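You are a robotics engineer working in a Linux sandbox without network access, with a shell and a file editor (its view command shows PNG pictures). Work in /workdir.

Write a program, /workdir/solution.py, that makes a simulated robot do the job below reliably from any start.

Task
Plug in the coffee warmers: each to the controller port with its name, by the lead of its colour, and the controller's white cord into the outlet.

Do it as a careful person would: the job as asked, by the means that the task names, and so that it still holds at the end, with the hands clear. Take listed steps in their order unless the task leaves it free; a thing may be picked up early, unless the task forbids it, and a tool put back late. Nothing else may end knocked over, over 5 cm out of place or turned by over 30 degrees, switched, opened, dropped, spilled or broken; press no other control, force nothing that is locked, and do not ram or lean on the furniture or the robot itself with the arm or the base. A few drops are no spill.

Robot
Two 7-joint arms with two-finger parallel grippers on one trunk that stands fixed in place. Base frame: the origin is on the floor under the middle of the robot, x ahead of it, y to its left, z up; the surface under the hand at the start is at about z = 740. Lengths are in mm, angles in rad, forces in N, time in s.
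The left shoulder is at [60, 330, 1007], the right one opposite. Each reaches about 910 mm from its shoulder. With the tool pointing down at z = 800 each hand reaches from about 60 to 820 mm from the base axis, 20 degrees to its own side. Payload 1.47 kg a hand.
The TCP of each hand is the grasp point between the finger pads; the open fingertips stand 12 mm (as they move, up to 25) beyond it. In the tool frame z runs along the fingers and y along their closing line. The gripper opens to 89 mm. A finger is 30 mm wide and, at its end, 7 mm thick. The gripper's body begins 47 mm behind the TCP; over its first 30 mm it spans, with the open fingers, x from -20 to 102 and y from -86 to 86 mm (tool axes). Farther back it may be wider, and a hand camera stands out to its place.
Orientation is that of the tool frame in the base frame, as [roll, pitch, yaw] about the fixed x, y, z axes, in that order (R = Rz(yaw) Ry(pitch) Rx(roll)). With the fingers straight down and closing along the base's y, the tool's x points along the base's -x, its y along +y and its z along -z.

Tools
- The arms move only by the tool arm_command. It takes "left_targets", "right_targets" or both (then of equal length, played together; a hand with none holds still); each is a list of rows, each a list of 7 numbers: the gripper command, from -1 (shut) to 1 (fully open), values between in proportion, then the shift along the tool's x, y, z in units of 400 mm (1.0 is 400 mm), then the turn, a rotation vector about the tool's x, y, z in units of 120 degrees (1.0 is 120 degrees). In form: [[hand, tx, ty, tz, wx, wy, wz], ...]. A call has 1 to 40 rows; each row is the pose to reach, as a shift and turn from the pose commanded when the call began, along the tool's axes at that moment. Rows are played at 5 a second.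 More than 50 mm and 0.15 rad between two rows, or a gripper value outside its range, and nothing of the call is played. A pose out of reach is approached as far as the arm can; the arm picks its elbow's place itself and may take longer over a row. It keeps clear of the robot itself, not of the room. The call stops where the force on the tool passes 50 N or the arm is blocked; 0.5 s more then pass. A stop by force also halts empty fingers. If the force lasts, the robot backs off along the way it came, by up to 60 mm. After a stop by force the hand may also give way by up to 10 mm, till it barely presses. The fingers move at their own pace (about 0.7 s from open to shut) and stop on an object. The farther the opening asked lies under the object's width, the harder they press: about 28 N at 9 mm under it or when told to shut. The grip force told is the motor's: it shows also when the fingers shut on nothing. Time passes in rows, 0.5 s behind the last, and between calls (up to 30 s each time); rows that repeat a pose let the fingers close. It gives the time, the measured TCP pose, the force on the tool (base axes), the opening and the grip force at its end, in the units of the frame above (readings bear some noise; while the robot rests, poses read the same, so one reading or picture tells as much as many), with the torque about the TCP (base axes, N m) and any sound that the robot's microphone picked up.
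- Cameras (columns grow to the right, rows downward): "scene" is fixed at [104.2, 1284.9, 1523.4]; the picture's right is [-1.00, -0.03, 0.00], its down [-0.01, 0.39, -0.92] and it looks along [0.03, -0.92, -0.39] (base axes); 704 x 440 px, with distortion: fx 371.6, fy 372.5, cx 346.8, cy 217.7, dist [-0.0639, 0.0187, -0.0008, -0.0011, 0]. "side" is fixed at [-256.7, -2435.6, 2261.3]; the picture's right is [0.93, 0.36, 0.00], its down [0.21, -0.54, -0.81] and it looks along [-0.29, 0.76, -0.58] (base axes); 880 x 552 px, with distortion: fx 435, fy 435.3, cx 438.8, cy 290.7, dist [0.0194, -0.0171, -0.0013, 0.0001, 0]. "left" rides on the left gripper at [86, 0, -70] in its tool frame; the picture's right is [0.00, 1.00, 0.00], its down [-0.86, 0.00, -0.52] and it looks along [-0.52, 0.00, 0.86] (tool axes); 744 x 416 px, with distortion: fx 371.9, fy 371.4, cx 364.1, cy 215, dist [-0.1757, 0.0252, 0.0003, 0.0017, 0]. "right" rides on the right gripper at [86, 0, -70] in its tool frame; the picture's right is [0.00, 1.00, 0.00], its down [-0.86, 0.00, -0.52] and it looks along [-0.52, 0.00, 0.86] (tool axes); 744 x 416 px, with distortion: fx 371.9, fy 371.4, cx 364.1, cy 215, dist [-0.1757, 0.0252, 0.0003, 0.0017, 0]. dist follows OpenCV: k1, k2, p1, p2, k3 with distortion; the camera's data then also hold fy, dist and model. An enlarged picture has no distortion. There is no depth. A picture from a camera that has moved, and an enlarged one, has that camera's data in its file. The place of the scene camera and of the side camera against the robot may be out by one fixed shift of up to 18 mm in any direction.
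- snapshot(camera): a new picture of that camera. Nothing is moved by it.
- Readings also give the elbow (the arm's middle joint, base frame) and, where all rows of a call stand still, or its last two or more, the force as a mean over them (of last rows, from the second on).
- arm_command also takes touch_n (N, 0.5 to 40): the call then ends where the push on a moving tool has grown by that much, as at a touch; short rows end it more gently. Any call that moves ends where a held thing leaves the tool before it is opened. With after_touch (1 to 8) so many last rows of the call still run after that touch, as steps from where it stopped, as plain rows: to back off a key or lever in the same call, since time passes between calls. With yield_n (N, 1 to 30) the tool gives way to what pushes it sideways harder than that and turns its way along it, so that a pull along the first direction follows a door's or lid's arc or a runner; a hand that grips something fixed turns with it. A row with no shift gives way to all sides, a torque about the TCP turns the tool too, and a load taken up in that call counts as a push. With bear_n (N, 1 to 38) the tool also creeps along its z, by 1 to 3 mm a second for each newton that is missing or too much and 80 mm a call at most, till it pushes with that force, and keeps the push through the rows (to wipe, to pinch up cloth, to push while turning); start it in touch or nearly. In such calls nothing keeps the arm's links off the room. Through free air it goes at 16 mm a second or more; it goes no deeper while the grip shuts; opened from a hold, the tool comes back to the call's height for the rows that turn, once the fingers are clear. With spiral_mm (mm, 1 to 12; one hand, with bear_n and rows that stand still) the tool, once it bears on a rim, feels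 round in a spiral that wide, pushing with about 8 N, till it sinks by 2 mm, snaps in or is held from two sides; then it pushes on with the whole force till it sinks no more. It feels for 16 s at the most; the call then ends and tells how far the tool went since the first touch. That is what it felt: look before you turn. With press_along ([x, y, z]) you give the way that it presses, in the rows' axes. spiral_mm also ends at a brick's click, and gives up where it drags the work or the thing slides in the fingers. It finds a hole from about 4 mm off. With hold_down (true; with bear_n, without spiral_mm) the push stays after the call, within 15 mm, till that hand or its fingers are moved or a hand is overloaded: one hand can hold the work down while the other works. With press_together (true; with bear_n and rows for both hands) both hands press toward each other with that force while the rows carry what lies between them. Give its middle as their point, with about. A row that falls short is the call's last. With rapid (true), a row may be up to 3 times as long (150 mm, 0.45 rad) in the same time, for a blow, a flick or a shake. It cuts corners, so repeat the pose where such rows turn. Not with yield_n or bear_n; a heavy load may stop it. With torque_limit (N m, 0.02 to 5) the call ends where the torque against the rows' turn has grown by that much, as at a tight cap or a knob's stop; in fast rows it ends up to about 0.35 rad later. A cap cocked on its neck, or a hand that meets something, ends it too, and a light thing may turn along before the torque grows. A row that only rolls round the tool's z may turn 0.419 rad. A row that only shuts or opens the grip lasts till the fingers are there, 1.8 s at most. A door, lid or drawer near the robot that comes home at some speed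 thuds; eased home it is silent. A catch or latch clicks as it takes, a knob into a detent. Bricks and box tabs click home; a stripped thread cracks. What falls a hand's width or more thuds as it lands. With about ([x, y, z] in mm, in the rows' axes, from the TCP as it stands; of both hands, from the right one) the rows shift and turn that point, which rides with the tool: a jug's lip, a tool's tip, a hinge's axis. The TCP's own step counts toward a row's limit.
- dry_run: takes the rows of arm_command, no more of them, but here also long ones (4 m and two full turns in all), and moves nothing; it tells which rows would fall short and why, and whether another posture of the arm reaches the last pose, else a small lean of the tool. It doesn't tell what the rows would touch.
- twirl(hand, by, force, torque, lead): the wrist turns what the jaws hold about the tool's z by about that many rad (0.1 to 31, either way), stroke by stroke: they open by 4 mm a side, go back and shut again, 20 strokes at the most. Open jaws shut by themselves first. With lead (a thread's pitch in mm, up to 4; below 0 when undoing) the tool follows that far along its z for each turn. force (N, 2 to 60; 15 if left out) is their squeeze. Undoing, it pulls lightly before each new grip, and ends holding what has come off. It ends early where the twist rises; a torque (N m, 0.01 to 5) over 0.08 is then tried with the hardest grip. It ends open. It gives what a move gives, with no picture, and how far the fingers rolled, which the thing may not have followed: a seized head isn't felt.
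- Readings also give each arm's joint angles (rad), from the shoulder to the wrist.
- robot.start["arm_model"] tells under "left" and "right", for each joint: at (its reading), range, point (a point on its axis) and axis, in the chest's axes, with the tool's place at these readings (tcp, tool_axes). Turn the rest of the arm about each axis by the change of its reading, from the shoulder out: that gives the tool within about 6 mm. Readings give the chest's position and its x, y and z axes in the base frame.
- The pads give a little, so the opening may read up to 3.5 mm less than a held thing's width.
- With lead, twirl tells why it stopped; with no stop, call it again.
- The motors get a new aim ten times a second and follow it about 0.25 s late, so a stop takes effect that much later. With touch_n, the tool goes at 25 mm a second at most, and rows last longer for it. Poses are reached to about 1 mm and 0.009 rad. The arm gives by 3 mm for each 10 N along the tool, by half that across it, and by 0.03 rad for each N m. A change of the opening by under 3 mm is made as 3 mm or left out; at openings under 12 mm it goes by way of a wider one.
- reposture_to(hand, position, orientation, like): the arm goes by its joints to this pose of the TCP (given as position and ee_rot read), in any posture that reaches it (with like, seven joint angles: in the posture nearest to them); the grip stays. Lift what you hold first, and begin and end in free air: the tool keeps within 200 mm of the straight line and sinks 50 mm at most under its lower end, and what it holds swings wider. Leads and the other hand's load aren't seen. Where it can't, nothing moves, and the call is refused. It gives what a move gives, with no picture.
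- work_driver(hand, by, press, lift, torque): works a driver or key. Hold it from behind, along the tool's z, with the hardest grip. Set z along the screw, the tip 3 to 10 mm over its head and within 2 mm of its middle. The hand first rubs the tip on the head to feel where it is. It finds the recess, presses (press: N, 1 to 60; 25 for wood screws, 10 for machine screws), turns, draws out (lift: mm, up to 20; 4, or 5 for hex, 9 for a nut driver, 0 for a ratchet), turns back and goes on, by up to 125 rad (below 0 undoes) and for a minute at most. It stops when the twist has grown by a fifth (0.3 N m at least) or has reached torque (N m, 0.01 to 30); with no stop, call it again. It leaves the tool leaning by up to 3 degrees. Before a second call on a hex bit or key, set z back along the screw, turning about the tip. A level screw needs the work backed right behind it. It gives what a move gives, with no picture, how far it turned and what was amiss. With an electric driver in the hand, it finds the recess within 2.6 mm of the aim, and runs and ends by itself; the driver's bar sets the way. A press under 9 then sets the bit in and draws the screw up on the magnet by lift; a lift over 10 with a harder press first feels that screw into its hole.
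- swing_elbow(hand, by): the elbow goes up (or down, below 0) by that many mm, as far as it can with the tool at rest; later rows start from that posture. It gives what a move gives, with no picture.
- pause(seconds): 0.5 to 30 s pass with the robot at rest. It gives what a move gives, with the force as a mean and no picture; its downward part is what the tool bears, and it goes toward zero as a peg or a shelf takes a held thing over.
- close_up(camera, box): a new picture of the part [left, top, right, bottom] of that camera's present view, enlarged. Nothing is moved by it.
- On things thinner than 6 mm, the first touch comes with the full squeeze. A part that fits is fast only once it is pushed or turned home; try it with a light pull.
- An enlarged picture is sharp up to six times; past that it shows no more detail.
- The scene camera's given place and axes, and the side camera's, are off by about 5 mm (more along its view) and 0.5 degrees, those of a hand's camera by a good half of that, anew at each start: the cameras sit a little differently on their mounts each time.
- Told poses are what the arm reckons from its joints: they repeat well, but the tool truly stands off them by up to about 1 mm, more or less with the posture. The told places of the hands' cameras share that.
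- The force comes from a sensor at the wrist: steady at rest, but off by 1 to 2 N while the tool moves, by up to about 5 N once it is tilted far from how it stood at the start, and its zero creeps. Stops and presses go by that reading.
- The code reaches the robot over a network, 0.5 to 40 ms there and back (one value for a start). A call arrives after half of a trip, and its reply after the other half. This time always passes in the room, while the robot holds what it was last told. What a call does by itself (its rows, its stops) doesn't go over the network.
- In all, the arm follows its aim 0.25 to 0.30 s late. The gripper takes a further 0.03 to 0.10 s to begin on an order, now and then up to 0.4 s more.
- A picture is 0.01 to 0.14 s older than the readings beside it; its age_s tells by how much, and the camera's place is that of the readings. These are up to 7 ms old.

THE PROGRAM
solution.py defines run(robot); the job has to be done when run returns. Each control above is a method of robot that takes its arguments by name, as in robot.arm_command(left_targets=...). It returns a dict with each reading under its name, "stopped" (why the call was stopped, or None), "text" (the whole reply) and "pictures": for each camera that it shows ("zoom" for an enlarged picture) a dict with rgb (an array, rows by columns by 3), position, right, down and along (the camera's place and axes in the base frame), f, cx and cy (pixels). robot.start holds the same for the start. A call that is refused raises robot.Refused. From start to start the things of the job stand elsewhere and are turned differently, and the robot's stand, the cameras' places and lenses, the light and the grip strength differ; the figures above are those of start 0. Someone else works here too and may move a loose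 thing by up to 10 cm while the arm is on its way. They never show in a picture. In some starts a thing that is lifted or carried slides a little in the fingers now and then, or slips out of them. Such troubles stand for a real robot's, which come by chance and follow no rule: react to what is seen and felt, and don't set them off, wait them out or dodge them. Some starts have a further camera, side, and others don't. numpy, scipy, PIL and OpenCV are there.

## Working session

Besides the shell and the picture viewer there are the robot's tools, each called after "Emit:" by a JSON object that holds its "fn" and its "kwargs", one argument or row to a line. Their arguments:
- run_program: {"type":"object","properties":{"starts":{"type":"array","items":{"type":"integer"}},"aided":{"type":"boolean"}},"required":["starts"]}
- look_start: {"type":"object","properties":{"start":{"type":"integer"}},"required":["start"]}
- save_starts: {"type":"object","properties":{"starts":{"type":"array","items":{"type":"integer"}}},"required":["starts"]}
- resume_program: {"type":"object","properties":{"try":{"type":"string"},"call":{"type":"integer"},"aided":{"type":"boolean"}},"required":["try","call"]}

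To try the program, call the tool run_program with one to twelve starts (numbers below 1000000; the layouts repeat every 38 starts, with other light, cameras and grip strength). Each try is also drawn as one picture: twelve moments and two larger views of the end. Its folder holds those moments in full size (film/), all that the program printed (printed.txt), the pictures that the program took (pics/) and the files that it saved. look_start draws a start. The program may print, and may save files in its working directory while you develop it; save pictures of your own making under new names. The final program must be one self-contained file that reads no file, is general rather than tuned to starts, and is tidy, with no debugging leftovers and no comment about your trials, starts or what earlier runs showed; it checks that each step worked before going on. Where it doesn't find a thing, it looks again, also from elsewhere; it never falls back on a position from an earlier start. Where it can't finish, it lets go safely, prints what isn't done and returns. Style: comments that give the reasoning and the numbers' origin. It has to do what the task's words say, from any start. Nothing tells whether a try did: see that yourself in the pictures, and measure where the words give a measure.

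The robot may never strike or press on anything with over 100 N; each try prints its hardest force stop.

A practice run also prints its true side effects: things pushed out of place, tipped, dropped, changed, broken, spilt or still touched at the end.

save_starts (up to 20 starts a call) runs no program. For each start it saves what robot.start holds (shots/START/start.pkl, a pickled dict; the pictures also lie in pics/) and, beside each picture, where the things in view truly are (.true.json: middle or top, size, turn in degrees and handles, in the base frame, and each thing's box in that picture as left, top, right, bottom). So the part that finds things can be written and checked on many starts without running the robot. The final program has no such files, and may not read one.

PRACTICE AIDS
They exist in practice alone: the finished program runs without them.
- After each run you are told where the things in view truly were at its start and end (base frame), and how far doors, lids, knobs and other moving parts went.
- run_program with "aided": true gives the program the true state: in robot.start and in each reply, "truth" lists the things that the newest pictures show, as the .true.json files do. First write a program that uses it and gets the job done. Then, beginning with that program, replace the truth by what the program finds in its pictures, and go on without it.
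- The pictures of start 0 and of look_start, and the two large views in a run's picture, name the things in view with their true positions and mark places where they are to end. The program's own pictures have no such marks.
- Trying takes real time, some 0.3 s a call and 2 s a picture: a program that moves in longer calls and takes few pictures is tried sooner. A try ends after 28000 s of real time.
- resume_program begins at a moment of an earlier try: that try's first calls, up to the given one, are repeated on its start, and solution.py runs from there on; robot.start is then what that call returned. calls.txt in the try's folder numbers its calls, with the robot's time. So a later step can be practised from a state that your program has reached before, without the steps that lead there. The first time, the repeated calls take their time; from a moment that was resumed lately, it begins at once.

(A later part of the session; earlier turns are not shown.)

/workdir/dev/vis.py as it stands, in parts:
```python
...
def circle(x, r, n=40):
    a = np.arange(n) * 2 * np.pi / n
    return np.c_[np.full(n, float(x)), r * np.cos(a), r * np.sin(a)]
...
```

View /workdir/view/a.png

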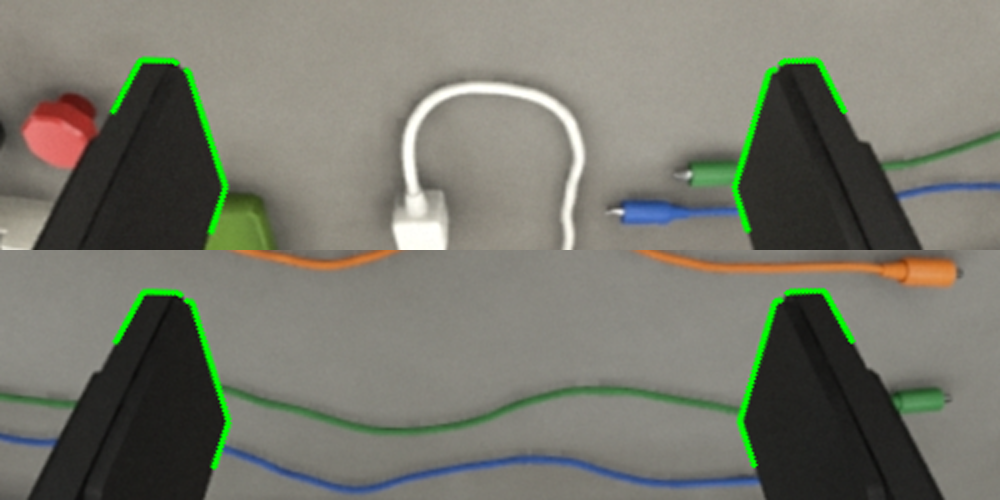

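```bash
cd /workdir; df -h . | tail -1; cat > dev/core.py <<'E'
"""Plug in three coffee warmers and their controller.

Each warmer is joined to the controller by the lead of its colour; the mains
plug goes in last.  The right hand serves the controller and the outlet, the
left hand the warmers.  Everything is found with the hand cameras, by fitting
the outlines of simple solids to the pictures.

Lengths are in mm, forces in N and angles in degrees.  Sizes of the things were
measured in enlarged pictures; sizes of the hand come from its description and
from touching a wall with it.
"""
from dataclasses import dataclass

import cv2
import numpy as np
from scipy.optimize import least_squares
from scipy.spatial.transform import Rotation

X, Y, Z = np.eye(3)
COLOURS = ("orange", "green", "blue")
NAMES = {"orange": "DECAF", "green": "REGULAR", "blue": "HOT WATER"}

TABLE = 740.0         # as told; refined from the height of the ports
PORT_HEIGHT = 40.0    # ports above the table
OUTLET_HEIGHT = 68.0  # middle of the outlet's three holes above the table
ROW_HEIGHT = 125.0    # the outlet box, tallest of the row of devices
TIPS = 24.6           # nearly shut fingertips beyond the TCP
FINGER = 8.4          # thickness of a fingertip with its pad
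OPEN = 89.0


class Setback(Exception):
    """A step did not work; the hand lets go and the work is planned anew."""


# ---------------------------------------------------------------- geometry

def axes(yaw, pitch=0.0, roll=0.0):
    """A frame whose x heads toward `yaw` and rises by `pitch`."""
    return Rotation.from_euler("ZYX", [yaw, -pitch, roll], degrees=True).as_matrix()


def tool_axes(angles):
    """The tool frame: at zero the fingers point down and the camera looks ahead."""
    return axes(*angles) @ np.diag([-1.0, 1.0, -1.0])


def heading(vector):
    return np.degrees(np.arctan2(vector[1], vector[0]))


def wrap(angle, around=0.0):
    return (angle - around + 180) % 360 - 180 + around


def grid(*ranges):
    return np.stack(np.meshgrid(*ranges, indexing="ij"), -1).reshape(-1, len(ranges))


def turned(*profile):
    """Points of a solid turned about x, from its (x, radius) pairs."""
    a = np.linspace(0, 2 * np.pi, 48, endpoint=False)
    return np.concatenate([np.c_[np.full(48, x), r * np.cos(a), r * np.sin(a)] for x, r in profile])


def box(low, high, rounding):
    """Points of a box with rounded edges."""
    u, v = grid(*[np.linspace(0, np.pi / 2, 5)] * 2).T
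    corner = rounding * np.c_[np.cos(u) * np.cos(v), np.sin(u) * np.cos(v), np.sin(v)]
    low, high = np.array(low, float), np.array(high, float)
    signs = grid(*[[-1, 1]] * 3)[:, None]
    return ((low + high) / 2 + signs * ((high - low) / 2 - rounding + corner)).reshape(-1, 3)


@dataclass
class Kind:
    """A kind of plug; its origin is the middle of its body's front, x along the pins."""
    parts: list     # body and strain relief
    cord: object    # a stub of the cord, which hides the relief's end
    width: float
    length: float   # of the body
    pins: float


BARREL = Kind([turned((0, 7), (-26.5, 7), (-28, 6)), turned((-28, 4.5), (-41, 3))],
              turned((-41, 3.5), (-51, 3.5)), width=13.0, length=28.0, pins=9.5)
MAINS = Kind([box([-30, -14, -14], [0, 14, 14], 3.8), turned((-30, 6.5), (-44, 4.8)) + 2 * Z],
             turned((-44, 5), (-54, 5)) + 2 * Z, width=28.0, length=30.0, pins=20.0)


@dataclass
class Plug:
    colour: str
    front: np.ndarray
    yaw: float
    pitch: float = 0.0

    @property
    def kind(self):
        return MAINS if self.colour == "white" else BARREL

    def point(self, along):
        return self.front + along * axes(self.yaw, self.pitch)[:, 0]


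@dataclass(eq=False)
class Socket:
    colour: str
    device: str
    place: np.ndarray
    hand: "Hand"
    filled: bool = False
    tries: int = 0

    def __str__(self):
        return "the outlet" if self.colour == "white" else f"the {self.device}'s {NAMES[self.colour]} port"


@dataclass
class Row:
    """The devices stand in a row; their fronts are taken as one wall."""
    origin: np.ndarray  # a point at its foot, on the table
    yaw: float          # the way into the sockets

    @property
    def inward(self):
        return axes(self.yaw)[:, 0]

    def gap(self, points):
        return (self.origin - points) @ self.inward


# ---------------------------------------------------------------- pictures

class View:
    """A picture with its camera."""

    def __init__(self, picture, shift, gains):
        self.rgb = picture["rgb"].astype(np.float32) * np.float32(gains)
        self.eye = np.array(picture["position"], float) + shift
        u, _, v = np.linalg.svd([picture["right"], picture["down"], picture["along"]])
        self.axes = u @ v
        self.focal = np.array([picture["f"], picture.get("fy", picture["f"])])
        self.centre = np.array([picture["cx"], picture["cy"]])
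        self.dist = np.array(picture.get("dist", np.zeros(5)), float)

    def project(self, points):
        p = (points - self.eye) @ self.axes.T
        x, y = (p[..., i] / np.maximum(p[..., 2], 1.0) for i in (0, 1))
        k1, k2, p1, p2, k3 = self.dist
        r2 = np.minimum(x * x + y * y, 3.0)  # the lens model holds only so far out
        radial = 1 + r2 * (k1 + r2 * (k2 + r2 * k3))
        bent = np.stack([x * radial + 2 * p1 * x * y + p2 * (r2 + 2 * x * x),
                         y * radial + 2 * p2 * x * y + p1 * (r2 + 2 * y * y)], -1)
        return bent * self.focal + self.centre

    def hit(self, pixels, origin, normal):
        """Where the rays of these pixels meet a plane."""
        bent = ((pixels - self.centre) / self.focal).reshape(-1, 1, 2)
        flat = cv2.undistortPointsIter(bent, np.eye(3), self.dist, None, None, (3, 30, 1e-7))
        rays = np.c_[flat[:, 0], np.ones(len(flat))] @ self.axes
        return self.eye + rays * ((origin - self.eye) @ normal / (rays @ normal))[:, None]

    def scale(self, point):
        """Pixels to the mm at this point."""
        return self.focal[0] / max((point - self.eye) @ self.axes[2], 20.0)

    def tint(self, colour):
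        """How strongly each pixel shows the colour; greys give zero, except for white."""
        weights = {"orange": (1, 0, -1), "green": (-0.5, 1, -0.5),
                   "blue": (-0.5, -0.5, 1), "white": (1 / 3, 1 / 3, 1 / 3)}[colour]
        return np.maximum(self.rgb @ np.float32(weights), 0)


def sample(image, pixels):
    """The image at these pixels; NaN outside."""
    pixels = pixels.astype(np.float32)
    return cv2.remap(image, pixels[..., 0], pixels[..., 1], cv2.INTER_LINEAR,
                     borderMode=cv2.BORDER_CONSTANT, borderValue=(np.nan,) * 3)


def colour_masks(rgb, span):
    """The pixels of each lead colour.

    A patch ends where it has faded to half its strength within `span` pixels,
    so that blur does not widen it.  The green's hues leave out olive things.
    """
    hue, saturation, value = cv2.split(cv2.cvtColor(rgb, cv2.COLOR_RGB2HSV))
    chroma = saturation * value
    masks = {}
    for colour, (low, high) in zip(COLOURS, ((10, 45), (103, 170), (195, 250))):
        strength = chroma * ((hue > low) & (hue < high) & (saturation > 0.25))
        peak = cv2.dilate(strength, np.ones((span, span), np.uint8))
        masks[colour] = (strength > 25) & (strength > 0.45 * peak)
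    return masks


def outline(view, parts, covers):
    """Points on the outline of convex parts, 0.6 mm apart, where no other solid overlaps it.

    Each is given as two of the parts' points, its share between them and the outward normal.
    """
    hulls = []
    for solid in parts + covers:
        pixels = view.project(solid)
        order = cv2.convexHull(pixels.astype(np.float32), returnPoints=False)[:, 0]
        side = np.roll(pixels[order], -1, 0) - pixels[order]
        length = np.maximum(np.linalg.norm(side, axis=1), 1e-9)
        hulls.append((order, pixels[order], side, length, side[:, ::-1] * [1, -1] / length[:, None]))
    step = 0.6 * view.scale(parts[0].mean(0))
    found, first = [], 0
    for k, (order, corner, side, length, normal) in enumerate(hulls[:len(parts)]):
        ends = np.cumsum(length)
        along = np.arange(step / 2, ends[-1], step)
        i = np.searchsorted(ends, along)
        share = 1 - (ends[i] - along) / length[i]
        pixels = corner[i] + side[i] * share[:, None]
        free = np.ones(len(pixels), bool)
        for _, corners, _, _, normals in hulls[:k] + hulls[k + 1:]:
            free &= (pixels @ normals.T - (corners * normals).sum(1)).max(1) > step
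        i = i[free]
        found.append((first + order[i], first + np.roll(order, -1)[i], share[free], normal[i]))
        first += len(parts[k])
    return [np.concatenate(column) for column in zip(*found)]


def find_edges(signal, pixels, normals, reach):
    """Offset and contrast of the signal's steepest fall along each normal, within `reach` pixels."""
    blur = max(0.8, reach / 8)
    offsets = np.arange(-np.ceil(reach + 1), np.ceil(reach + 1) + 0.1, 0.5)
    profile = sample(cv2.GaussianBlur(signal, (0, 0), blur),
                     pixels[:, None] + offsets[:, None] * normals[:, None])
    fall = np.nan_to_num(profile[:, :-2] - profile[:, 2:])
    best = np.clip(fall.argmax(1), 1, fall.shape[1] - 2)
    before, peak, after = (fall[np.arange(len(best)), best + d] for d in (-1, 0, 1))
    between = (after - before) / np.maximum(2 * (2 * peak - before - after), 1e-6)
    return offsets[best + 1] + 0.5 * np.clip(between, -1, 1), np.maximum(peak, 0) * blur * 2.5


def fit_outline(view, signal, model, guess, spread, reaches=(4, 2, 1, 0.6)):
    """Move a model till its outline lies on the edges of a signal that is high inside it.

    `model` gives (parts, covers) for the parameters, which are expected within
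    `spread` of `guess`.  Edges are sought within each of the `reaches` (mm) in
    turn.  Returns the parameters and the share of the outline that was met.
    """
    guess, spread = np.array(guess, float), np.array(spread, float)
    x = guess
    for reach in reaches:
        parts, covers = model(x)
        a, b, share, normals = outline(view, parts, covers)
        if len(a) < 10:
            return x, 0.0
        scale = view.scale(parts[0].mean(0))

        def pixels(x):
            corners = view.project(np.concatenate(model(x)[0]))
            return corners[a] + (corners[b] - corners[a]) * share[:, None]

        start = pixels(x)
        edge, contrast = find_edges(signal, start, normals, reach * scale)
        weight = np.minimum(contrast / max(np.median(contrast), 10.0), 1.0)

        def miss(x):
            return (((pixels(x) - start) * normals).sum(1) - edge) / scale

        def residuals(x):
            # Cauchy loss against stray edges; 0.3 as neighbouring points err alike.
            e = miss(x) / max(reach / 5, 0.1)
            return np.r_[0.3 * weight * np.sign(e) * np.sqrt(np.log1p(e * e)), (x - guess) / spread]

        x = least_squares(residuals, x, x_scale=spread, max_nfev=15).x
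    return x, np.mean((np.abs(miss(x)) < max(0.4, 0.7 / scale)) & (contrast > 8))


def placed(solids, origin, frame):
    return [solid @ frame.T + origin for solid in solids]


def fit_plug(view, plug, frame, spread, reaches=(4, 2, 1, 0.6)):
    """Refine a plug's place along the axes of `frame`, and its yaw and pitch."""
    def pose(x):
        return Plug(plug.colour, plug.front + frame @ x[:3], plug.yaw + x[3], plug.pitch + x[4])

    def model(x):
        p = pose(x)
        *parts, cord = placed(p.kind.parts + [p.kind.cord], p.front, axes(p.yaw, p.pitch))
        return parts, [cord]

    x, met = fit_outline(view, view.tint(plug.colour), model, np.zeros(5), spread, reaches)
    return pose(x), met


def find_rings(view):
    """The coloured rings round the ports (24 mm wide), as (colour, rough place)."""
    rings = []
    for colour, mask in colour_masks(view.rgb, 5).items():
        contours, tree = cv2.findContours(mask.astype(np.uint8), cv2.RETR_CCOMP, cv2.CHAIN_APPROX_NONE)
        for contour, (_, _, hole, parent) in zip(contours, tree[0] if contours else []):
            if parent >= 0 or hole < 0 or len(contour) < 25:
                continue
            pixels = contour[:, 0].astype(float)
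            middle = view.hit(pixels.mean(0), (TABLE + PORT_HEIGHT) * Z, Z)[0]
            radii = np.linalg.norm(view.hit(pixels, middle, X) - middle, axis=1)
            hollow = cv2.contourArea(contours[hole]) / cv2.contourArea(contour)
            if 10 < radii.mean() < 14 and radii.std() < 1.3 and hollow > 0.3:
                rings.append((colour, middle))
    return rings


def fit_ring(view, colour, guess):
    """A ring's exact middle, or None.  Its size gives the distance.

    Blur swells the ring outward and inward alike, which cancels when the fits
    to its two edges (radii 12 and 9 mm) are weighted by their radii.
    """
    tint = view.tint(colour)
    outer, met = fit_outline(view, tint, lambda x: ([turned((0, 12)) + x], []), guess, [10] * 3,
                             (8, 4, 2, 1, 0.6))
    inner, met_in = fit_outline(view, -tint, lambda x: ([turned((0, 9)) + x], []), outer, [10] * 3, (1, 0.6))
    return (12 * outer + 9 * inner) / 21 if min(met, met_in) > 0.7 else None


# Two slots 12.7 mm apart and the earth hole 12 mm under them, about their middle.
OUTLET_HOLES = [box([-0.01, y - 1.2, 2.4], [0.01, y + 1.2, 9.6], 0.01) for y in (-6.35, 6.35)]
OUTLET_HOLES.append(turned((0, 2.7)) - 6 * Z)


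def find_outlet(view, row):
    """The outlet's rough place, or None: its holes are sought in the row's front, drawn flat."""
    step, half = 0.5, 30  # mm a pixel; half the pattern's width in pixels
    pattern = np.full((2 * half + 1,) * 2, 255, np.uint8)
    for hole in OUTLET_HOLES:
        cv2.fillConvexPoly(pattern, cv2.convexHull(np.int32(np.round(hole[:, :0:-1] / step + half))), 0)
    along, up = np.arange(-300, 300, step), np.arange(-30, 30, step)
    middle = view.eye + row.gap(view.eye) * row.inward
    middle[2] = row.origin[2] + OUTLET_HEIGHT
    points = middle + along[:, None, None] * axes(row.yaw)[:, 1] + up[:, None] * Z
    flat = np.nan_to_num(sample(view.tint("white"), view.project(points)))
    match = cv2.matchTemplate(flat, cv2.GaussianBlur(np.float32(pattern), (0, 0), 1.2), cv2.TM_CCOEFF_NORMED)
    _, score, _, (j, i) = cv2.minMaxLoc(match)
    return points[i + half, j + half] if score > 0.7 else None


def fit_outlet(view, row, guess):
    """The exact middle of the outlet's holes, or None."""
    place, met = fit_outline(view, -view.tint("white"), lambda x: (placed(OUTLET_HOLES, x, axes(row.yaw)), []),
                             guess, [3, 5, 5], (3, 2, 1, 0.6))
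    return place if met > 0.7 else None


class Plan:
    """The table in front of the devices as seen from above, a pixel to the mm."""

    def __init__(self, view, row, middle, size, height):
        self.low = np.append(middle[:2] - np.array(size) / 2, row.origin[2] + height)
        points = (self.low + grid(np.arange(size[0]), np.arange(size[1]), [0])).reshape(*size, 3)
        rgb = sample(view.rgb, view.project(points))
        seen = np.isfinite(rgb[..., 0])
        # Whatever stands above the table by the devices is drawn beyond their foot.
        ahead = row.gap(points) > 0
        rgb = np.nan_to_num(rgb)
        self.masks = {colour: mask & ahead for colour, mask in colour_masks(rgb, 9).items()}
        grey = rgb.mean(2)
        usual = np.median(grey[seen & ahead]) if (seen & ahead).any() else 128
        coarse = np.where(seen & ahead, grey, usual)[::5, ::5].clip(0, 255).astype(np.uint8)
        table = cv2.resize(cv2.medianBlur(coarse, 21), grey.shape[::-1]).astype(np.float32)
        # White plastic is a fifth brighter than the table or more; shadows keep half its light.
        self.masks["white"] = (rgb.min(2) > 1.17 * table) & ahead
        gaudy = np.ptp(rgb, axis=2) > np.maximum(0.3 * rgb.max(2), 30)
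        gaudy &= ~cv2.dilate(np.uint8(sum(self.masks.values())), np.ones((7, 7), np.uint8)).astype(bool)
        self.clutter = (gaudy | (grey < 0.45 * table)) & (row.gap(points) > 8)

    def at(self, mask, points):
        """A mask's values at points of the base frame; the border stands for what lies beyond."""
        i, j = (np.clip(np.rint(points[..., k] - self.low[k]).astype(int), 0, mask.shape[k] - 1) for k in (0, 1))
        return mask[i, j]

    def others(self, colour):
        """Everything that is neither table nor of this colour."""
        return self.clutter | np.any([mask for c, mask in self.masks.items() if c != colour], 0)

    def plugs(self, colour):
        """The plugs of this colour, best first: a thick body, a cord behind it and nothing ahead."""
        kind = MAINS if colour == "white" else BARREL
        own = self.masks[colour]
        r, h = kind.width / 2, kind.length / 2
        cores = np.argwhere(cv2.distanceTransform(np.uint8(own), cv2.DIST_L2, 5)[::2, ::2] > 0.55 * r) * 2
        if not len(cores):
            return []
        cores = self.low + np.c_[cores, np.zeros(len(cores))]
        # Another cord lying over the plug counts for half.
        filled = own + 0.5 * np.any([m for c, m in self.masks.items() if c != colour], 0)
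        zones = [(filled, 1.0, grid(np.linspace(2 - h, h - 2, 7), [-0.72 * r, 0.72 * r], [0])),
                 (filled, 0.4, grid(np.linspace(-h - 28, -h - 6, 6), [0], [0])),
                 (own, -0.5, grid([h + r + 2, h + r + 7], [-0.6 * r, 0, 0.6 * r], [0])),
                 (own, -0.4, grid(np.linspace(-h, h, 5), [-1.2 * r - 3, 1.2 * r + 3], [0])),
                 (own, -0.3, grid([-h - r - 3, -h - r - 8], [-0.4 * r - 4.5, 0.4 * r + 4.5], [0]))]
        yaws = np.arange(-180, 180, 4)
        scores = np.array([sum(weight * self.at(mask, cores[:, None] + zone @ axes(yaw).T).mean(1)
                               for mask, weight, zone in zones) for yaw in yaws])
        found = []
        while scores.max() > 0.9:
            # Of the poses that fit equally well, the middle one.
            k, i = np.unravel_index(scores.argmax(), scores.shape)
            near = np.linalg.norm(cores - cores[i], axis=1) < kind.length + 10
            ks, js = np.nonzero((scores > scores.max() - 0.03) & near & (abs(wrap(yaws - yaws[k])) < 30)[:, None])
            yaw = wrap(yaws[ks], yaws[k]).mean()
            found.append(Plug(colour, cores[js].mean(0) + h * axes(yaw)[:, 0], yaw))
            scores[:, near] = 0
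        return found

    def cord(self, plug):
        """The cord for up to 220 mm behind a plug, every 5 mm, as (point, heading toward the plug)."""
        own = cv2.GaussianBlur(np.float32(self.masks[plug.colour]), (0, 0), 2)
        trail = own + 0.3 * self.others(plug.colour)  # it may pass under another
        point, yaw = plug.point(-plug.kind.length - 8), plug.yaw
        points = [point]
        for _ in range(48):
            turns = np.arange(-36, 37, 4)
            ways = np.array([-axes(yaw + turn)[:, 0] for turn in turns])
            score = self.at(trail, point + ways[:, None] * np.arange(3, 13)[:, None]).mean(1) - abs(turns) / 400
            if score.max() < 0.2:
                break
            yaw, point = yaw + turns[score.argmax()], point + 5 * ways[score.argmax()]
            points.append(point)
        return [(np.mean(points[i - 3:i + 4], 0), heading(points[i - 3] - points[i + 3]))
                for i in range(3, len(points) - 3)]

    def crowded(self, colour, middle, yaw, width, opening):
        """Whether fingers that come down round a thing this wide would meet anything else."""
        out = opening / 2 + FINGER + 1
        zone = grid(np.arange(-16, 16.1), np.arange(-out, out + 0.1), [0])
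        points = middle + zone @ axes(yaw).T
        beside = abs(zone[:, 1]) > width * 0.65 + 4
        hits = self.at(self.others(colour), points) | (self.at(self.masks[colour], points) & beside)
        return hits.sum() > 15  # mm²: less is noise, or a graze


# ---------------------------------------------------------------- the hands

def finger_model():
    """The open fingertips in the tool frame, and covers that hide where the fingers go on."""
    parts = [box([-15, 46.6, -8], [15, 53, 12.5], 0.7), box([-14, 44.4, -8], [14.3, 47.6, 11.4], 0.7)]
    covers = [box([-16, 43, -40], [17, 58, -2], 0.5)]
    return [[solid * [1, side, 1] for solid in solids for side in (-1, 1)] for solids in (parts, covers)]


def hand_corners(opening):
    """The hand's outermost points in the tool frame: fingertips, fingers, knuckles, camera."""
    w = opening / 2
    return np.concatenate([grid([-15, 15], [-w - FINGER, w + FINGER], [TIPS]),
                           grid([-15, 15], [-w - 14, w + 14], [0]),
                           grid([-20, 20], [-w - 52, w + 52], [TIPS - 63]),
                           grid([102], [-45, 45], [-47])])


class Hand:
    def __init__(self, robot, name):
        self.robot, self.name = robot, name
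        self.side = 1 if name == "left" else -1
        self.shoulder = np.array(robot.start["chest position"]) + robot.start["arm_model"][name]["point"][0]
        self.posture = list(robot.start[f"{name}_joint angles"])
        self.opening = OPEN
        self.angles = np.zeros(3)  # yaw, tilt, roll; yaw counts on past half a turn, as the wrist does
        self.camera_shift, self.gains = np.zeros(3), np.ones(3)
        self.sounds = ""
        self.read(robot.start)

    def read(self, reply):
        self.position = np.array(reply[f"{self.name}_position"], float)
        self.axes = Rotation.from_euler("xyz", reply[f"{self.name}_ee_rot"]).as_matrix()
        yaw, pitch, roll = Rotation.from_matrix(self.axes @ tool_axes((0, 0, 0))).as_euler("ZYX", degrees=True)
        self.angles = np.array([wrap(yaw, self.angles[0]), -pitch, roll])
        self.force = np.array(reply[f"{self.name}_ft_force"], float)
        self.width = reply[f"{self.name}_grip_width"]
        self.sounds += " ".join(line for line in reply["text"].splitlines() if line.startswith("heard"))

    # Reach

    def reaches(self, position, angles):
        """By the arm model the wrist lies 247 mm behind the TCP and 76 mm off the tool's axis,
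        and at most 649 mm from the shoulder; 635 keeps the elbow a little bent."""
        along = tool_axes(angles)[:, 2]
        arm = position - 247 * along - self.shoulder
        return np.hypot(np.linalg.norm(np.cross(arm, along)) - 76, arm @ along) < 635

    def wrist_yaw(self, position, yaw):
        """This yaw as the wrist can take it, or None.

        The last joint ends where the camera looks straight away from the
        shoulder; the elbow adds about 30 degrees.  More than 200 degrees the
        other way would wind a cord round the fingers on the way back.
        """
        middle = heading(position - self.shoulder) + 85 * self.side
        yaw = wrap(yaw, middle)
        return yaw if abs(yaw - middle) <= 115 else None

    # Moving

    def play(self, steps, **options):
        """Play (shift, turn) rows in the tool's axes; returns why they were stopped, if so."""
        grip = 2 * self.opening / OPEN - 1
        rows = [[grip, *map(float, shift / 400), *map(float, turn / 120)] for shift, turn in steps]
        reply = self.robot.arm_command(**{f"{self.name}_targets": rows}, **options)
        self.read(reply)
        return reply["stopped"]

    def move(self, position, angles=None, step=35.0):
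        """Go there in a straight line through free air."""
        angles = self.angles if angles is None else np.array(angles, float)
        start, first = self.position, self.angles
        count = 1 + int(max(np.linalg.norm(position - start) / step, abs(angles - first).sum() / 7))
        # Twenty rows a call keep each call's turn under half a circle.
        for shares in np.array_split(np.arange(1, count + 1) / count, 1 + (count - 1) // 20):
            steps = [((start + share * (position - start) - self.position) @ self.axes,
                      Rotation.from_matrix(self.axes.T @ tool_axes(first + share * (angles - first)))
                      .as_rotvec(degrees=True)) for share in shares]
            stopped = self.play(steps + steps[-1:])
            if stopped:
                raise Setback(stopped)
        if np.linalg.norm(self.position - position) > 8 or abs(self.angles - angles).max() > 3:
            raise Setback(f"the {self.name} hand fell short of {np.round(position)}")

    def settle(self, position, angles):
        """Move, and correct the millimetre by which the arm may miss."""
        for _ in range(3):
            self.move(position, angles, step=20)
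            if np.linalg.norm(self.position - position) < 0.6:
                break

    def shift(self, vector, step=10.0, **options):
        count = min(1 + int(np.linalg.norm(vector) / step), 39)
        steps = [(vector @ self.axes * i / count, np.zeros(3)) for i in range(1, count + 1)]
        return self.play(steps + steps[-1:], **options)

    def grip(self, opening):
        """Open or shut the fingers; five rows are the second that they need."""
        self.opening = opening
        return self.play([(np.zeros(3), np.zeros(3))] * 5)

    def travel(self, position, angles):
        """Go there with empty fingers, over the tops of the devices."""
        level = TABLE + ROW_HEIGHT + TIPS + 15
        if self.position[2] < level - 5:
            self.move(np.append(self.position[:2], level))
        self.move(np.append(position[:2], max(level, position[2])), angles)
        if position[2] < level:
            self.move(position, angles)

    # Looking

    def look(self):
        picture = self.robot.snapshot(camera=self.name)["pictures"][self.name]
        return View(picture, self.axes @ self.camera_shift, self.gains)

    def look_closely(self, point, size):
        """An enlarged picture of about `size` mm round a point."""
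        picture = self.robot.start["pictures"][self.name]
        x, y, z = (point - self.position) @ self.axes - self.camera_shift - [86, 0, -70]
        depth = -0.52 * x + 0.86 * z  # the camera's place and axes on the hand are as told
        middle = np.array([y, -0.86 * x - 0.52 * z]) / depth * picture["f"] + [picture["cx"], picture["cy"]]
        half = size / 2 / depth * picture["f"]
        frame = np.clip(np.r_[middle - half, middle + half], 0, picture["rgb"].shape[1::-1] * 2)
        reply = self.robot.close_up(camera=self.name, box=[int(v) for v in frame])
        return View(reply["pictures"]["zoom"], self.axes @ self.camera_shift, self.gains)

    def calibrate(self):
        """Find the camera's colour cast from the grey table, and its true place on the hand
        (some mm off the told one) from the outline of the open fingers."""
        self.camera_shift, self.gains = np.zeros(3), np.ones(3)
        view = self.look()
        bright = view.rgb.max(2)
        grey = view.rgb[(np.ptp(view.rgb, axis=2) < 0.25 * bright) & (bright > 80) & (bright < 240)]
        cast = np.median(grey, 0)
        self.gains = cast.mean() / cast
        fingers = finger_model()
        self.camera_shift, met = fit_outline(
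            view, -bright, lambda x: [placed(solids, self.position - self.axes @ x, self.axes) for solids in fingers],
            np.zeros(3), [5] * 3, (8, 5, 2, 1, 1))
        return met > 0.85


# ---------------------------------------------------------------- the job

GRIP_BACK = 22.0  # TCP behind a plug's front: the hand, 20 mm ahead of the TCP, then clears a device


class Job:
    def __init__(self, robot):
        self.robot = robot
        self.left, self.right = Hand(robot, "left"), Hand(robot, "right")
        self.sockets = []
        self.row = None

    @property
    def table(self):
        return self.row.origin[2] if self.row else TABLE

    def park(self, hand):
        """High up and out to its own side, clear of the things and of the other hand."""
        place = np.array([400.0, 330.0 * hand.side, 1080.0])
        if np.linalg.norm(hand.position - place) > 20:
            hand.travel(place, (15 * hand.side, 0, 0))

    def make_way(self, hand):
        self.park(self.left if hand is self.right else self.right)

    # Finding the sockets

    def survey(self):
        for hand in (self.left, self.right):
            # From these places the fingers stand out against the table.
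            for x, y in ((330, 230), (280, 180), (380, 280)):
                hand.travel(np.array([x, y * hand.side, 950.0]), (0, 0, 0))
                if hand.calibrate():
                    break
            else:
                raise Setback(f"the {hand.name} camera does not show its fingers")
        self.find_ports()
        self.find_outlet()

    def glance(self, hand, x, y):
        """A picture of the devices' fronts, from above their tops."""
        self.make_way(hand)
        hand.travel(np.array([x, y, 905.0]), (0, 28, 0))
        return hand.look()

    def study(self, hand, place):
        """An enlarged picture of a socket, from just before and above it."""
        self.make_way(hand)
        position = place - 65 * X + 50 * Z
        tilt = next((t for t in range(0, 30, 5) if hand.reaches(position + 80 * Z, (0, t, 0))), 30)
        if np.linalg.norm(hand.position - position) < 200 and abs(hand.position[2] - position[2]) < 15:
            hand.move(position, (0, tilt, 0))
        else:
            hand.travel(position, (0, tilt, 0))
        return hand.look_closely(place, 50)

    def find_ports(self):
        rings = []
        stops = [(530, -180), (530, 0), (530, 170), (530, 380),
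                 (570, -280), (570, -90), (570, 80), (570, 280), (570, 460),
                 (470, -230), (470, -50), (470, 130), (470, 400)]
        for x, y in stops:
            for colour, place in find_rings(self.glance(self.left if y > 50 else self.right, x, y)):
                if all(c != colour or np.linalg.norm(p - place) > 30 for c, p in rings):
                    rings.append((colour, place))
            pairs = [[p for c, p in rings if c == colour] for colour in COLOURS]
            if all(len(pair) == 2 for pair in pairs):
                break
        else:
            raise Setback("the six ports were not found")
        # The controller has the three rings of different colours that lie closest together.
        choice = min(grid(*[[0, 1]] * 3), key=lambda c: np.ptp([pair[i][1] for pair, i in zip(pairs, c)]))
        sockets = []
        for colour, pair, i in zip(COLOURS, pairs, choice):
            sockets += [Socket(colour, "controller", pair[i], self.right),
                        Socket(colour, "warmer", pair[1 - i], self.left)]
        for socket in sorted(sockets, key=lambda s: -s.place[1]):
            for offset in (0 * Y, 15 * Y, -15 * Y):
                place = fit_ring(self.study(socket.hand, socket.place + offset), socket.colour, socket.place)
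                if place is not None:
                    socket.place = place
                    break
            else:
                raise Setback(f"{socket} was not made out")
        places = np.array([socket.place for socket in sockets])
        slope = np.polyfit(places[:, 1], places[:, 0], 1)[0]
        self.row = Row(places.mean(0) - PORT_HEIGHT * Z, heading([1, -slope]))
        self.sockets = sockets

    def find_outlet(self):
        """The outlet stands in the row, beyond its last port."""
        last = min((socket.place for socket in self.sockets), key=lambda place: place[1])
        for back, aside in ((150, 120), (120, 170), (180, 60), (150, 260), (110, 100)):
            guess = find_outlet(self.glance(self.right, last[0] - back, last[1] - aside), self.row)
            place = None if guess is None else fit_outlet(self.study(self.right, guess), self.row, guess)
            if place is not None:
                self.sockets.append(Socket("white", "outlet", place, self.right))
                return
        raise Setback("the outlet was not found")

    # Finding a plug

    def overview(self, hand, y, nearer=0.0, height=3.0):
        """A plan of the table round y, from 440 mm above it."""
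        self.make_way(hand)
        hand.opening = OPEN
        y = np.clip(y, -400, 50) if hand is self.right else np.clip(y, -50, 400)
        hand.travel(np.array([455.0 - nearer, y, self.table + 360]), (0, -8, 0))
        return Plan(hand.look(), self.row, np.array([510.0, y]), (520, 900), height)

    def partner(self, socket):
        return next((s for s in self.sockets if s.colour == socket.colour and s is not socket), None)

    def plug_for(self, socket, plan):
        """The loose plug that belongs in this socket: of a lead's two, the one on its side."""
        partner = self.partner(socket)
        plugs = plan.plugs(socket.colour)
        if partner is None:
            return next((p for p in plugs if np.linalg.norm(p.front - socket.place) < 400), None)
        toward = np.sign(socket.place[1] - partner.place[1])
        if not partner.filled and len(plugs) < 2:
            plugs = [p for p in plugs if toward * (p.front[1] - (socket.place[1] + partner.place[1]) / 2) > -100]
        return max(plugs[:2], key=lambda p: toward * p.front[1], default=None)

    def search(self, sockets):
        """The plan, and the plugs in it for these sockets; looks from elsewhere till there is one."""
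        hand = sockets[0].hand
        other = self.left if hand is self.right else self.right
        y = np.mean([s.place[1] for s in sockets]) if hand is self.right else 400
        height = 14.0 if sockets[0].colour == "white" else 5.0
        for looker, aside, nearer in ((hand, 0, 0), (hand, 0, 110), (hand, -170 * hand.side, -30),
                                      (hand, 170 * hand.side, 40), (other, 0, 40)):
            plan = self.overview(looker, y + aside, nearer, height)
            plugs = {socket: self.plug_for(socket, plan) for socket in sockets}
            plugs = {socket: plug for socket, plug in plugs.items() if plug}
            if plugs:
                return plan, plugs
        return plan, {}

    # Picking up

    def stance(self, hand, middle, yaw, opening, most_lean):
        """Tool angles for gripping across `yaw` at a point of the table, or None.

        By the devices the knuckles need room, so the hand leans away from them
        as little as will do.  It keeps 3 mm clear.
        """
        yaw = hand.wrist_yaw(middle, yaw)
        if yaw is None:
            return None
        away = -np.sign(np.sin(np.radians(yaw - self.row.yaw))) * -1
        for lean in np.arange(0, most_lean + 0.1, 2.5):
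            angles = np.array([yaw, 0, -away * lean])
            position = self.grip_position(middle, angles, opening)
            corners = position + hand_corners(opening) @ tool_axes(angles).T
            if self.row.gap(corners).min() > 3 and hand.reaches(position + 50 * Z, angles):
                return angles
        return None

    def grip_position(self, middle, angles, opening):
        """The TCP with `middle` halfway between the fingers and their tips down on the table."""
        frame = tool_axes(angles)
        lowest = (hand_corners(opening) @ frame.T)[:, 2].min()
        return middle + frame[:, 2] * (self.table - lowest - middle[2]) / frame[2, 2]

    def hover(self, hand, plug, middle, angles, opening):
        """Look from 50 mm above a grip, where the fingers hide nothing of it."""
        self.make_way(hand)
        hand.opening = opening
        hand.travel(self.grip_position(middle, angles, opening) + 50 * Z, angles)
        view = hand.look()
        return view, Plan(view, self.row, middle, (200, 200), middle[2] - self.table)

    def touch_down(self, hand, position, angles):
        """Lower the fingertips till they touch; returns how far above `position` that was."""
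        hand.settle(position + 18 * Z, angles)
        hand.shift(-21 * Z, step=1.0, touch_n=3)
        return hand.position[2] - position[2]

    def pick_up(self, hand, plug, flipped=False):
        """Grip a plug that lies on the table.  Returns it as then seen, or None if it is hemmed in."""
        kind = plug.kind
        opening = kind.width + (6 if kind is BARREL else 10)
        # Leaning by more than 15 degrees, the pads would not reach round a barrel plug.
        most_lean = 15 if kind is BARREL else 0
        plug.front[2] = self.table + kind.width / 2
        back = kind.length / 2 if flipped else GRIP_BACK
        angles = self.stance(hand, plug.point(-back), plug.yaw + 180 * flipped, opening, most_lean)
        if angles is None:
            return None
        view, plan = self.hover(hand, plug, plug.point(-back), angles, opening)
        seen = [p for p in plan.plugs(plug.colour) if np.linalg.norm(p.front - plug.front) < 40]
        if not seen:
            raise Setback(f"the {plug.colour} plug is no longer there")
        plug, met = fit_plug(view, seen[0], np.eye(3), [5, 5, 1.5, 10, 3])
        if met < 0.5:
            raise Setback(f"the {plug.colour} plug was not made out")
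        middle = plug.point(-back)
        angles = self.stance(hand, middle, plug.yaw + 180 * flipped, opening, most_lean)
        if angles is None or plan.crowded(plug.colour, middle, plug.yaw, kind.width, opening):
            return None
        if self.touch_down(hand, self.grip_position(middle, angles, opening), angles) > 3:
            raise Setback("the fingers came down on something")
        # A leaning hand's lower finger rises as it shuts; the hand sinks by as much.
        sink = (opening - kind.width) / 2 * abs(np.sin(np.radians(angles[2])))
        hand.opening = 0
        hand.play([(-sink * Z @ hand.axes, np.zeros(3))] * 5)
        if abs(hand.width - kind.width) > 2.5:
            raise Setback(f"the fingers shut to {hand.width} mm on the {plug.colour} plug")
        return plug

    def lift(self, hand, height):
        """Raise what is held by `height`, and draw back to where the hand can turn (85 mm from the row)."""
        hand.move(hand.position + 12 * Z, step=6)
        back = max(85 - self.row.gap(hand.position), 0)
        hand.move(hand.position + (height - 12) * Z - back * self.row.inward, step=15)

    def let_go(self, hand):
        """Open enough to leave a plug without stirring its neighbours, and rise clear."""
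        hand.grip(min(max(hand.width, hand.opening) + 12, OPEN))
        hand.shift(30 * Z)

    # Making a plug fit to be picked up

    def free_spot(self, plan, socket, plug, yaw):
        """Where a plug's front may be laid: clear of other things, near by, within its lead's length."""
        room = cv2.distanceTransform(np.uint8(~plan.others(plug.colour)), cv2.DIST_L2, 5)
        spots = plug.front + grid(np.arange(-220, 121, 10), np.arange(-200, 201, 10), [0])
        body = spots[:, None] + np.arange(-70, 11, 10)[:, None] * axes(yaw)[:, 0]
        moved = np.linalg.norm(spots - plug.front, axis=1)
        score = np.minimum(plan.at(room, body).min(1), 40) - 0.06 * moved
        score -= 0.5 * np.maximum(110 - self.row.gap(body).min(1), 0) + np.maximum(350 - body[..., 0].min(1), 0)
        score -= np.maximum(np.linalg.norm((spots - socket.hand.shoulder)[:, :2], axis=1) - 620, 0)
        # Toward the cord it always has slack; the other way it might tug at the far end.
        score -= 0.3 * np.maximum((spots - plug.front) @ axes(plug.yaw)[:, 0], 0)
        return spots[score.argmax()]

    def lay_down(self, hand, position, angles):
        hand.move(np.append(position[:2], hand.position[2]), angles, step=20)
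        hand.shift((self.table + TIPS + 1 - hand.position[2]) * Z, step=4, touch_n=4)
        self.let_go(hand)

    def draw_out(self, socket, plug, plan):
        """Move a hemmed-in plug by its cord, taken where that lies free.  Returns whether it could."""
        hand, opening = socket.hand, 18.0
        for point, yaw in plan.cord(plug):
            point[2] = self.table + 3
            angles = self.stance(hand, point, yaw, opening, 0)
            if angles is None:
                angles = self.stance(hand, point, yaw + 180, opening, 0)
            if angles is not None and not plan.crowded(plug.colour, point, yaw, 6, opening + 3):
                break
        else:
            return False
        _, near = self.hover(hand, plug, point, angles, opening)
        zone = point + grid(np.arange(-15, 16), np.arange(-9, 10), [0]) @ axes(yaw).T
        own = near.at(near.masks[plug.colour], zone)
        if own.sum() < 60:
            raise Setback(f"the {plug.colour} cord is no longer there")
        self.touch_down(hand, self.grip_position(zone[own].mean(0), angles, opening), angles)
        hand.grip(0)
        if not 1 < hand.width < 10:
            raise Setback(f"the fingers shut to {hand.width} mm on the {plug.colour} cord")
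        goal = hand.position + self.free_spot(plan, socket, plug, plug.yaw) - plug.front
        self.lift(hand, min(25 + 0.6 * np.linalg.norm(point - plug.front), 110))
        self.lay_down(hand, goal, angles)
        return True

    def hook(self, socket, plug, plan):
        """Sweep a plug away from the devices with shut fingers, slanted in behind it or its cord.

        At 40 degrees only the fingertips come near the wall.  Their lower edge
        then stands 15 mm from it; a plug needs 13 mm more, a cord 5 mm.
        """
        hand = socket.hand
        body = plug.point(-plug.kind.length / 2)
        holds = [(body, 13.0)] + [(point, 5.0) for point, _ in plan.cord(plug)[3:]]
        point, room = next((h for h in holds if self.row.gap(h[0]) > 15 + h[1]),
                           max(holds, key=lambda h: self.row.gap(h[0]) - h[1]))
        angles = np.array([self.row.yaw + 90 * hand.side, 0, -40 * hand.side])
        frame = tool_axes(angles)
        edge = point + (self.row.gap(point) - max(self.row.gap(point) - room - 6, 15)) * self.row.inward
        edge[2] = self.table
        position = edge - frame @ [0, FINGER * hand.side, TIPS]
        self.make_way(hand)
        hand.opening = 0
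        hand.travel(position + 40 * Z - 15 * self.row.inward, angles)
        self.touch_down(hand, position, angles)
        hand.shift(0.7 * Z)
        far = max(56, self.row.gap(point) + 12) if point is body else self.row.gap(point) + 35
        hand.shift(-(far - room - self.row.gap(edge)) * self.row.inward, step=4)
        hand.shift(20 * Z + 4 * self.row.inward)

    # Plugging in

    def in_hand(self, hand, plug):
        """The held plug as it now lies between the fingers, which centre it and set its yaw."""
        kind = plug.kind
        view = hand.look_closely(plug.point(-kind.length / 2 - 4), 62)
        plug.yaw = hand.angles[0]
        plug.front = plug.front - (plug.front - hand.position) @ hand.axes[:, 1] * hand.axes[:, 1]
        plug, met = fit_plug(view, plug, hand.axes, [6, 0.5, 4, 1, 10], (6, 4, 2, 1, 0.6))
        if met < 0.5 or abs(hand.width - kind.width) > 2.5:
            raise Setback(f"the {plug.colour} plug is not in the fingers as it should be")
        return plug

    def aim(self, socket, front, pitch, out):
        """Tool pose that holds a plug's pins `out` mm before the socket; `front` is in the tool frame."""
        hand = socket.hand
        kind = MAINS if socket.colour == "white" else BARREL
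        pins = front + tool_axes((0, 0, 0)) @ axes(0, pitch)[:, 0] * kind.pins
        # Leaning toward the device, the hand would touch it; the socket takes up the rest.
        tilt = np.clip(-pitch, -2, 15)
        # A round plug may be rolled, which brings the wrist nearer to its shoulder.
        for roll in range(0, 31 if kind is BARREL else 1, 5):
            angles = np.array([self.row.yaw, tilt, -roll * hand.side])
            position = socket.place - tool_axes(angles) @ pins
            if hand.reaches(position + kind.pins * self.row.inward, angles):
                break
        return position - out * self.row.inward, angles

    def push_home(self, socket, position):
        """Push from where the pins are before the socket; `position` is the TCP's as they reach it."""
        hand, inward = socket.hand, self.row.inward
        pins = (MAINS if socket.colour == "white" else BARREL).pins
        hand.sounds = ""
        rest = hand.force @ inward
        hand.shift((position - hand.position) @ inward * inward + pins * inward, step=1.0, touch_n=5)
        for _ in range(20):
            depth, push = (hand.position - position) @ inward, rest - hand.force @ inward
            print(f"    push {push:.1f} depth {depth:.1f} {hand.sounds}")
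            if "snap" in hand.sounds or push > 42 or (push > 20 and depth < 2):
                break
            hand.shift(2.5 * inward, step=1.5)
        snapped = "snap" in hand.sounds
        self.relax(hand, rest)
        return snapped

    def relax(self, hand, rest):
        """Take back the push, which the arm stores like a spring of about 2.5 N a mm."""
        for _ in range(6):
            push = rest - hand.force @ self.row.inward
            if push < 2:
                break
            hand.shift(-push / 3 * self.row.inward, step=3)

    def insert(self, socket, plug):
        """Carry the plug that has just been gripped to the socket and push it home."""
        hand = socket.hand
        front, pitch = (plug.front - hand.position) @ hand.axes, plug.pitch
        self.lift(hand, 60)
        for attempt in range(4):
            # From here the plug is seen against the table, not against the socket's ring.
            position, angles = self.aim(socket, front, pitch, 60)
            position[2] = self.table + TIPS + 60
            if attempt:
                hand.move(hand.position - 25 * self.row.inward, step=8)
            hand.move(position, (angles[0], 0, 0), step=25)
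            plug = self.in_hand(hand, Plug(plug.colour, hand.position + hand.axes @ front, 0, pitch))
            front, pitch = (plug.front - hand.position) @ hand.axes, plug.pitch - hand.angles[1]
            print(f"    held at {np.round(front, 1)} pitch {pitch:.1f}")
            hand.move(*self.aim(socket, front, pitch, 25), step=15)
            hand.settle(*self.aim(socket, front, pitch, 4))
            if self.push_home(socket, self.aim(socket, front, pitch, 0)[0]):
                self.let_go(hand)
                socket.filled = True
                return
        raise Setback(f"the plug does not go into {socket}")

    # The order of work

    def covers(self, socket, plugs):
        """Whether the cord hanging from this socket would come to lie on another loose plug."""
        partner = self.partner(socket)
        toward = np.sign(partner.place[1] - socket.place[1]) if partner else 0
        return any(-35 < toward * (p.point(-GRIP_BACK)[1] - socket.place[1]) < 200 and self.row.gap(p.front) < 190
                   for s, p in plugs.items() if s is not socket)

    def work_on(self, sockets):
        """One step toward filling one of these sockets, which all belong to one hand."""
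        hand = sockets[0].hand
        plan, plugs = self.search(sockets)
        if not plugs:
            for socket in sockets:
                socket.tries += 3
            raise Setback("no loose plug was found")

        def hemmed(plug):
            return plan.crowded(plug.colour, plug.point(-GRIP_BACK), plug.yaw, plug.kind.width, plug.kind.width + 3)

        def cramped(plug):
            return plug.kind is BARREL and self.row.gap(plug.point(-GRIP_BACK)) < 47

        # Cords hang from the sockets toward the middle of the row, so the inner sockets come first.
        socket = min(plugs, key=lambda s: (s.tries // 3, not cramped(plugs[s]), hemmed(plugs[s]),
                                           self.covers(s, plugs), hand.side * s.place[1]))
        plug = plugs[socket]
        socket.tries += 1
        print(f"{socket}: {plug.colour} plug at {np.round(plug.front[:2])}, heading {plug.yaw:.0f}")
        held = None if hemmed(plug) or cramped(plug) else self.pick_up(hand, plug)
        if held:
            self.insert(socket, held)
            print("  plugged in")
        elif self.row.gap(plug.point(-GRIP_BACK)) < 52 and not hemmed(plug) or not self.draw_out(socket, plug, plan):
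            print("  hook")
            self.hook(socket, plug, plan)

    def recover(self, hand):
        if hand.opening == 0 and hand.width > 1:
            if self.row.gap(hand.position) > 50:
                hand.shift((self.table + TIPS - hand.position[2]) * Z, step=4, touch_n=4)
            self.let_go(hand)

    def fill(self, sockets):
        while True:
            todo = [s for s in sockets if not s.filled and s.tries < 8]
            if not todo:
                return
            try:
                self.work_on(todo)
            except Setback as setback:
                print(f"  setback: {setback}")
                self.recover(todo[0].hand)

    def run(self):
        self.survey()
        for device in ("controller", "warmer", "outlet"):
            self.fill([s for s in self.sockets if s.device == device])
        for hand in (self.right, self.left):
            self.park(hand)
        for socket in self.sockets:
            if not socket.filled:
                print(f"not done: {socket}")


def run(robot):
    Job(robot).run()
E
cat > dev/hooks.py <<'E'


# ======================= DEV HOOKS =======================
import pickle as _pk, time as _tm, traceback as _tb
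_run = run
_LOG = []
_STATE = {}
class _Proxy:
    def __init__(s, robot):
        s._r = robot; s.start = robot.start; s.Refused = robot.Refused
        _LOG.append(('start', {}, _pack(robot.start)))
    def __getattr__(s, name):
        f = getattr(s._r, name)
        def call(**kw):
            r = f(**kw); _LOG.append((name, kw, _pack(r)))
            if r.get('truth'): _STATE['truth'] = r['truth']
            if r.get('stopped') and 'touch_n' not in kw: print('    [stopped]', len(_LOG)-1, r['stopped'])
            for l in r['text'].splitlines():
                if l.startswith('heard') and 'snap' not in l: print('    [', len(_LOG)-1, l, ']')
            return r
        return call
def _pack(r):
    d = dict(r); d['pictures'] = {}
    for k, p in r.get('pictures', {}).items():
        q = dict(p); q['rgb'] = cv2.imencode('.png', p['rgb'])[1]; d['pictures'][k] = q
    return d
def _truth(plug):
    ts = [t for t in _STATE.get('truth', []) if 'plug' in t['name'] and plug.colour in t['name']]
    c = plug.point(-15.75 if plug.colour != 'white' else -12)
    if not ts: return ''
    t = min(ts, key=lambda t: np.linalg.norm(c - t['centre']))
    return f"err {np.round(c - t['centre'], 1)} true tilt {t['tilt']} yaw {t['yaw']}"
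_fp = fit_plug
def fit_plug(view, plug, frame, spread, *a):
    p, met = _fp(view, plug, frame, spread, *a)
    print(f'    [fit {len(_LOG)-1}] {np.round(p.front,1)} yaw {p.yaw:.1f} pitch {p.pitch:.1f} met {met:.2f}', _truth(p))
    return p, met
_sv = Job.survey
def _survey(s):
    _sv(s)
    print('[cal]', np.round(s.left.camera_shift, 1), np.round(s.right.camera_shift, 1), 'row', np.round(s.row.origin, 1), round(s.row.yaw, 2), 'call', len(_LOG)-1)
    print('[sockets]', ' '.join(f'{k.colour[0]}{k.device[0]}{np.round(k.place,1)}' for k in s.sockets))
Job.survey = _survey
_td = Job.touch_down
def _touch(s, hand, p, a):
    h = _td(s, hand, p, a); print(f'    [touch {len(_LOG)-1}] {h:.1f} angles {np.round(a,1)}'); return h
Job.touch_down = _touch
_wo = Job.work_on
def _work(s, k):
    print(f'[call {len(_LOG)-1}]', end=' '); return _wo(s, k)
Job.work_on = _work
def run(robot):
    np.set_printoptions(suppress=True); t = _tm.process_time()
    try: _run(_Proxy(robot))
    except Exception: print(_tb.format_exc())
    finally:
        _pk.dump(_LOG, open('log.pkl', 'wb')); print('[cpu]', round(_tm.process_time() - t), 'pics', sum(len(l[2]['pictures']) for l in _LOG))
E
cat > dev/build.sh <<'E'
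cd /workdir; cat dev/core.py dev/hooks.py $1 > solution.py; python3 -c "import solution"
E
python3 - <<'E'
s=open('/workdir/dev/core.py').read()
s=s.replace('''        away = -np.sign(np.sin(np.radians(yaw - self.row.yaw))) * -1
        for lean in np.arange(0, most_lean + 0.1, 2.5):
            angles = np.array([yaw, 0, -away * lean])
''','''        away = -np.sign(np.sin(np.radians(yaw - self.row.yaw)))
        for lean in np.arange(0, most_lean + 0.1, 2.5):
            angles = np.array([yaw, 0, away * lean])
''')
open('/workdir/dev/core.py','w').write(s)
E
sh dev/build.sh; python3 -c "
from solution import *
for sd in (1,-1):
    f=tool_axes((90*sd,0,-40*sd)); print(np.round(f[:,2],2), np.round(f@[0,FINGER*sd,0],1))
"
```

```text
/dev/vda        252G  1.6G   80G   2% /
[ 0.64 -0.   -0.77] [-6.4  0.  -5.4]
[ 0.64  0.   -0.77] [-6.4 -0.  -5.4]
```

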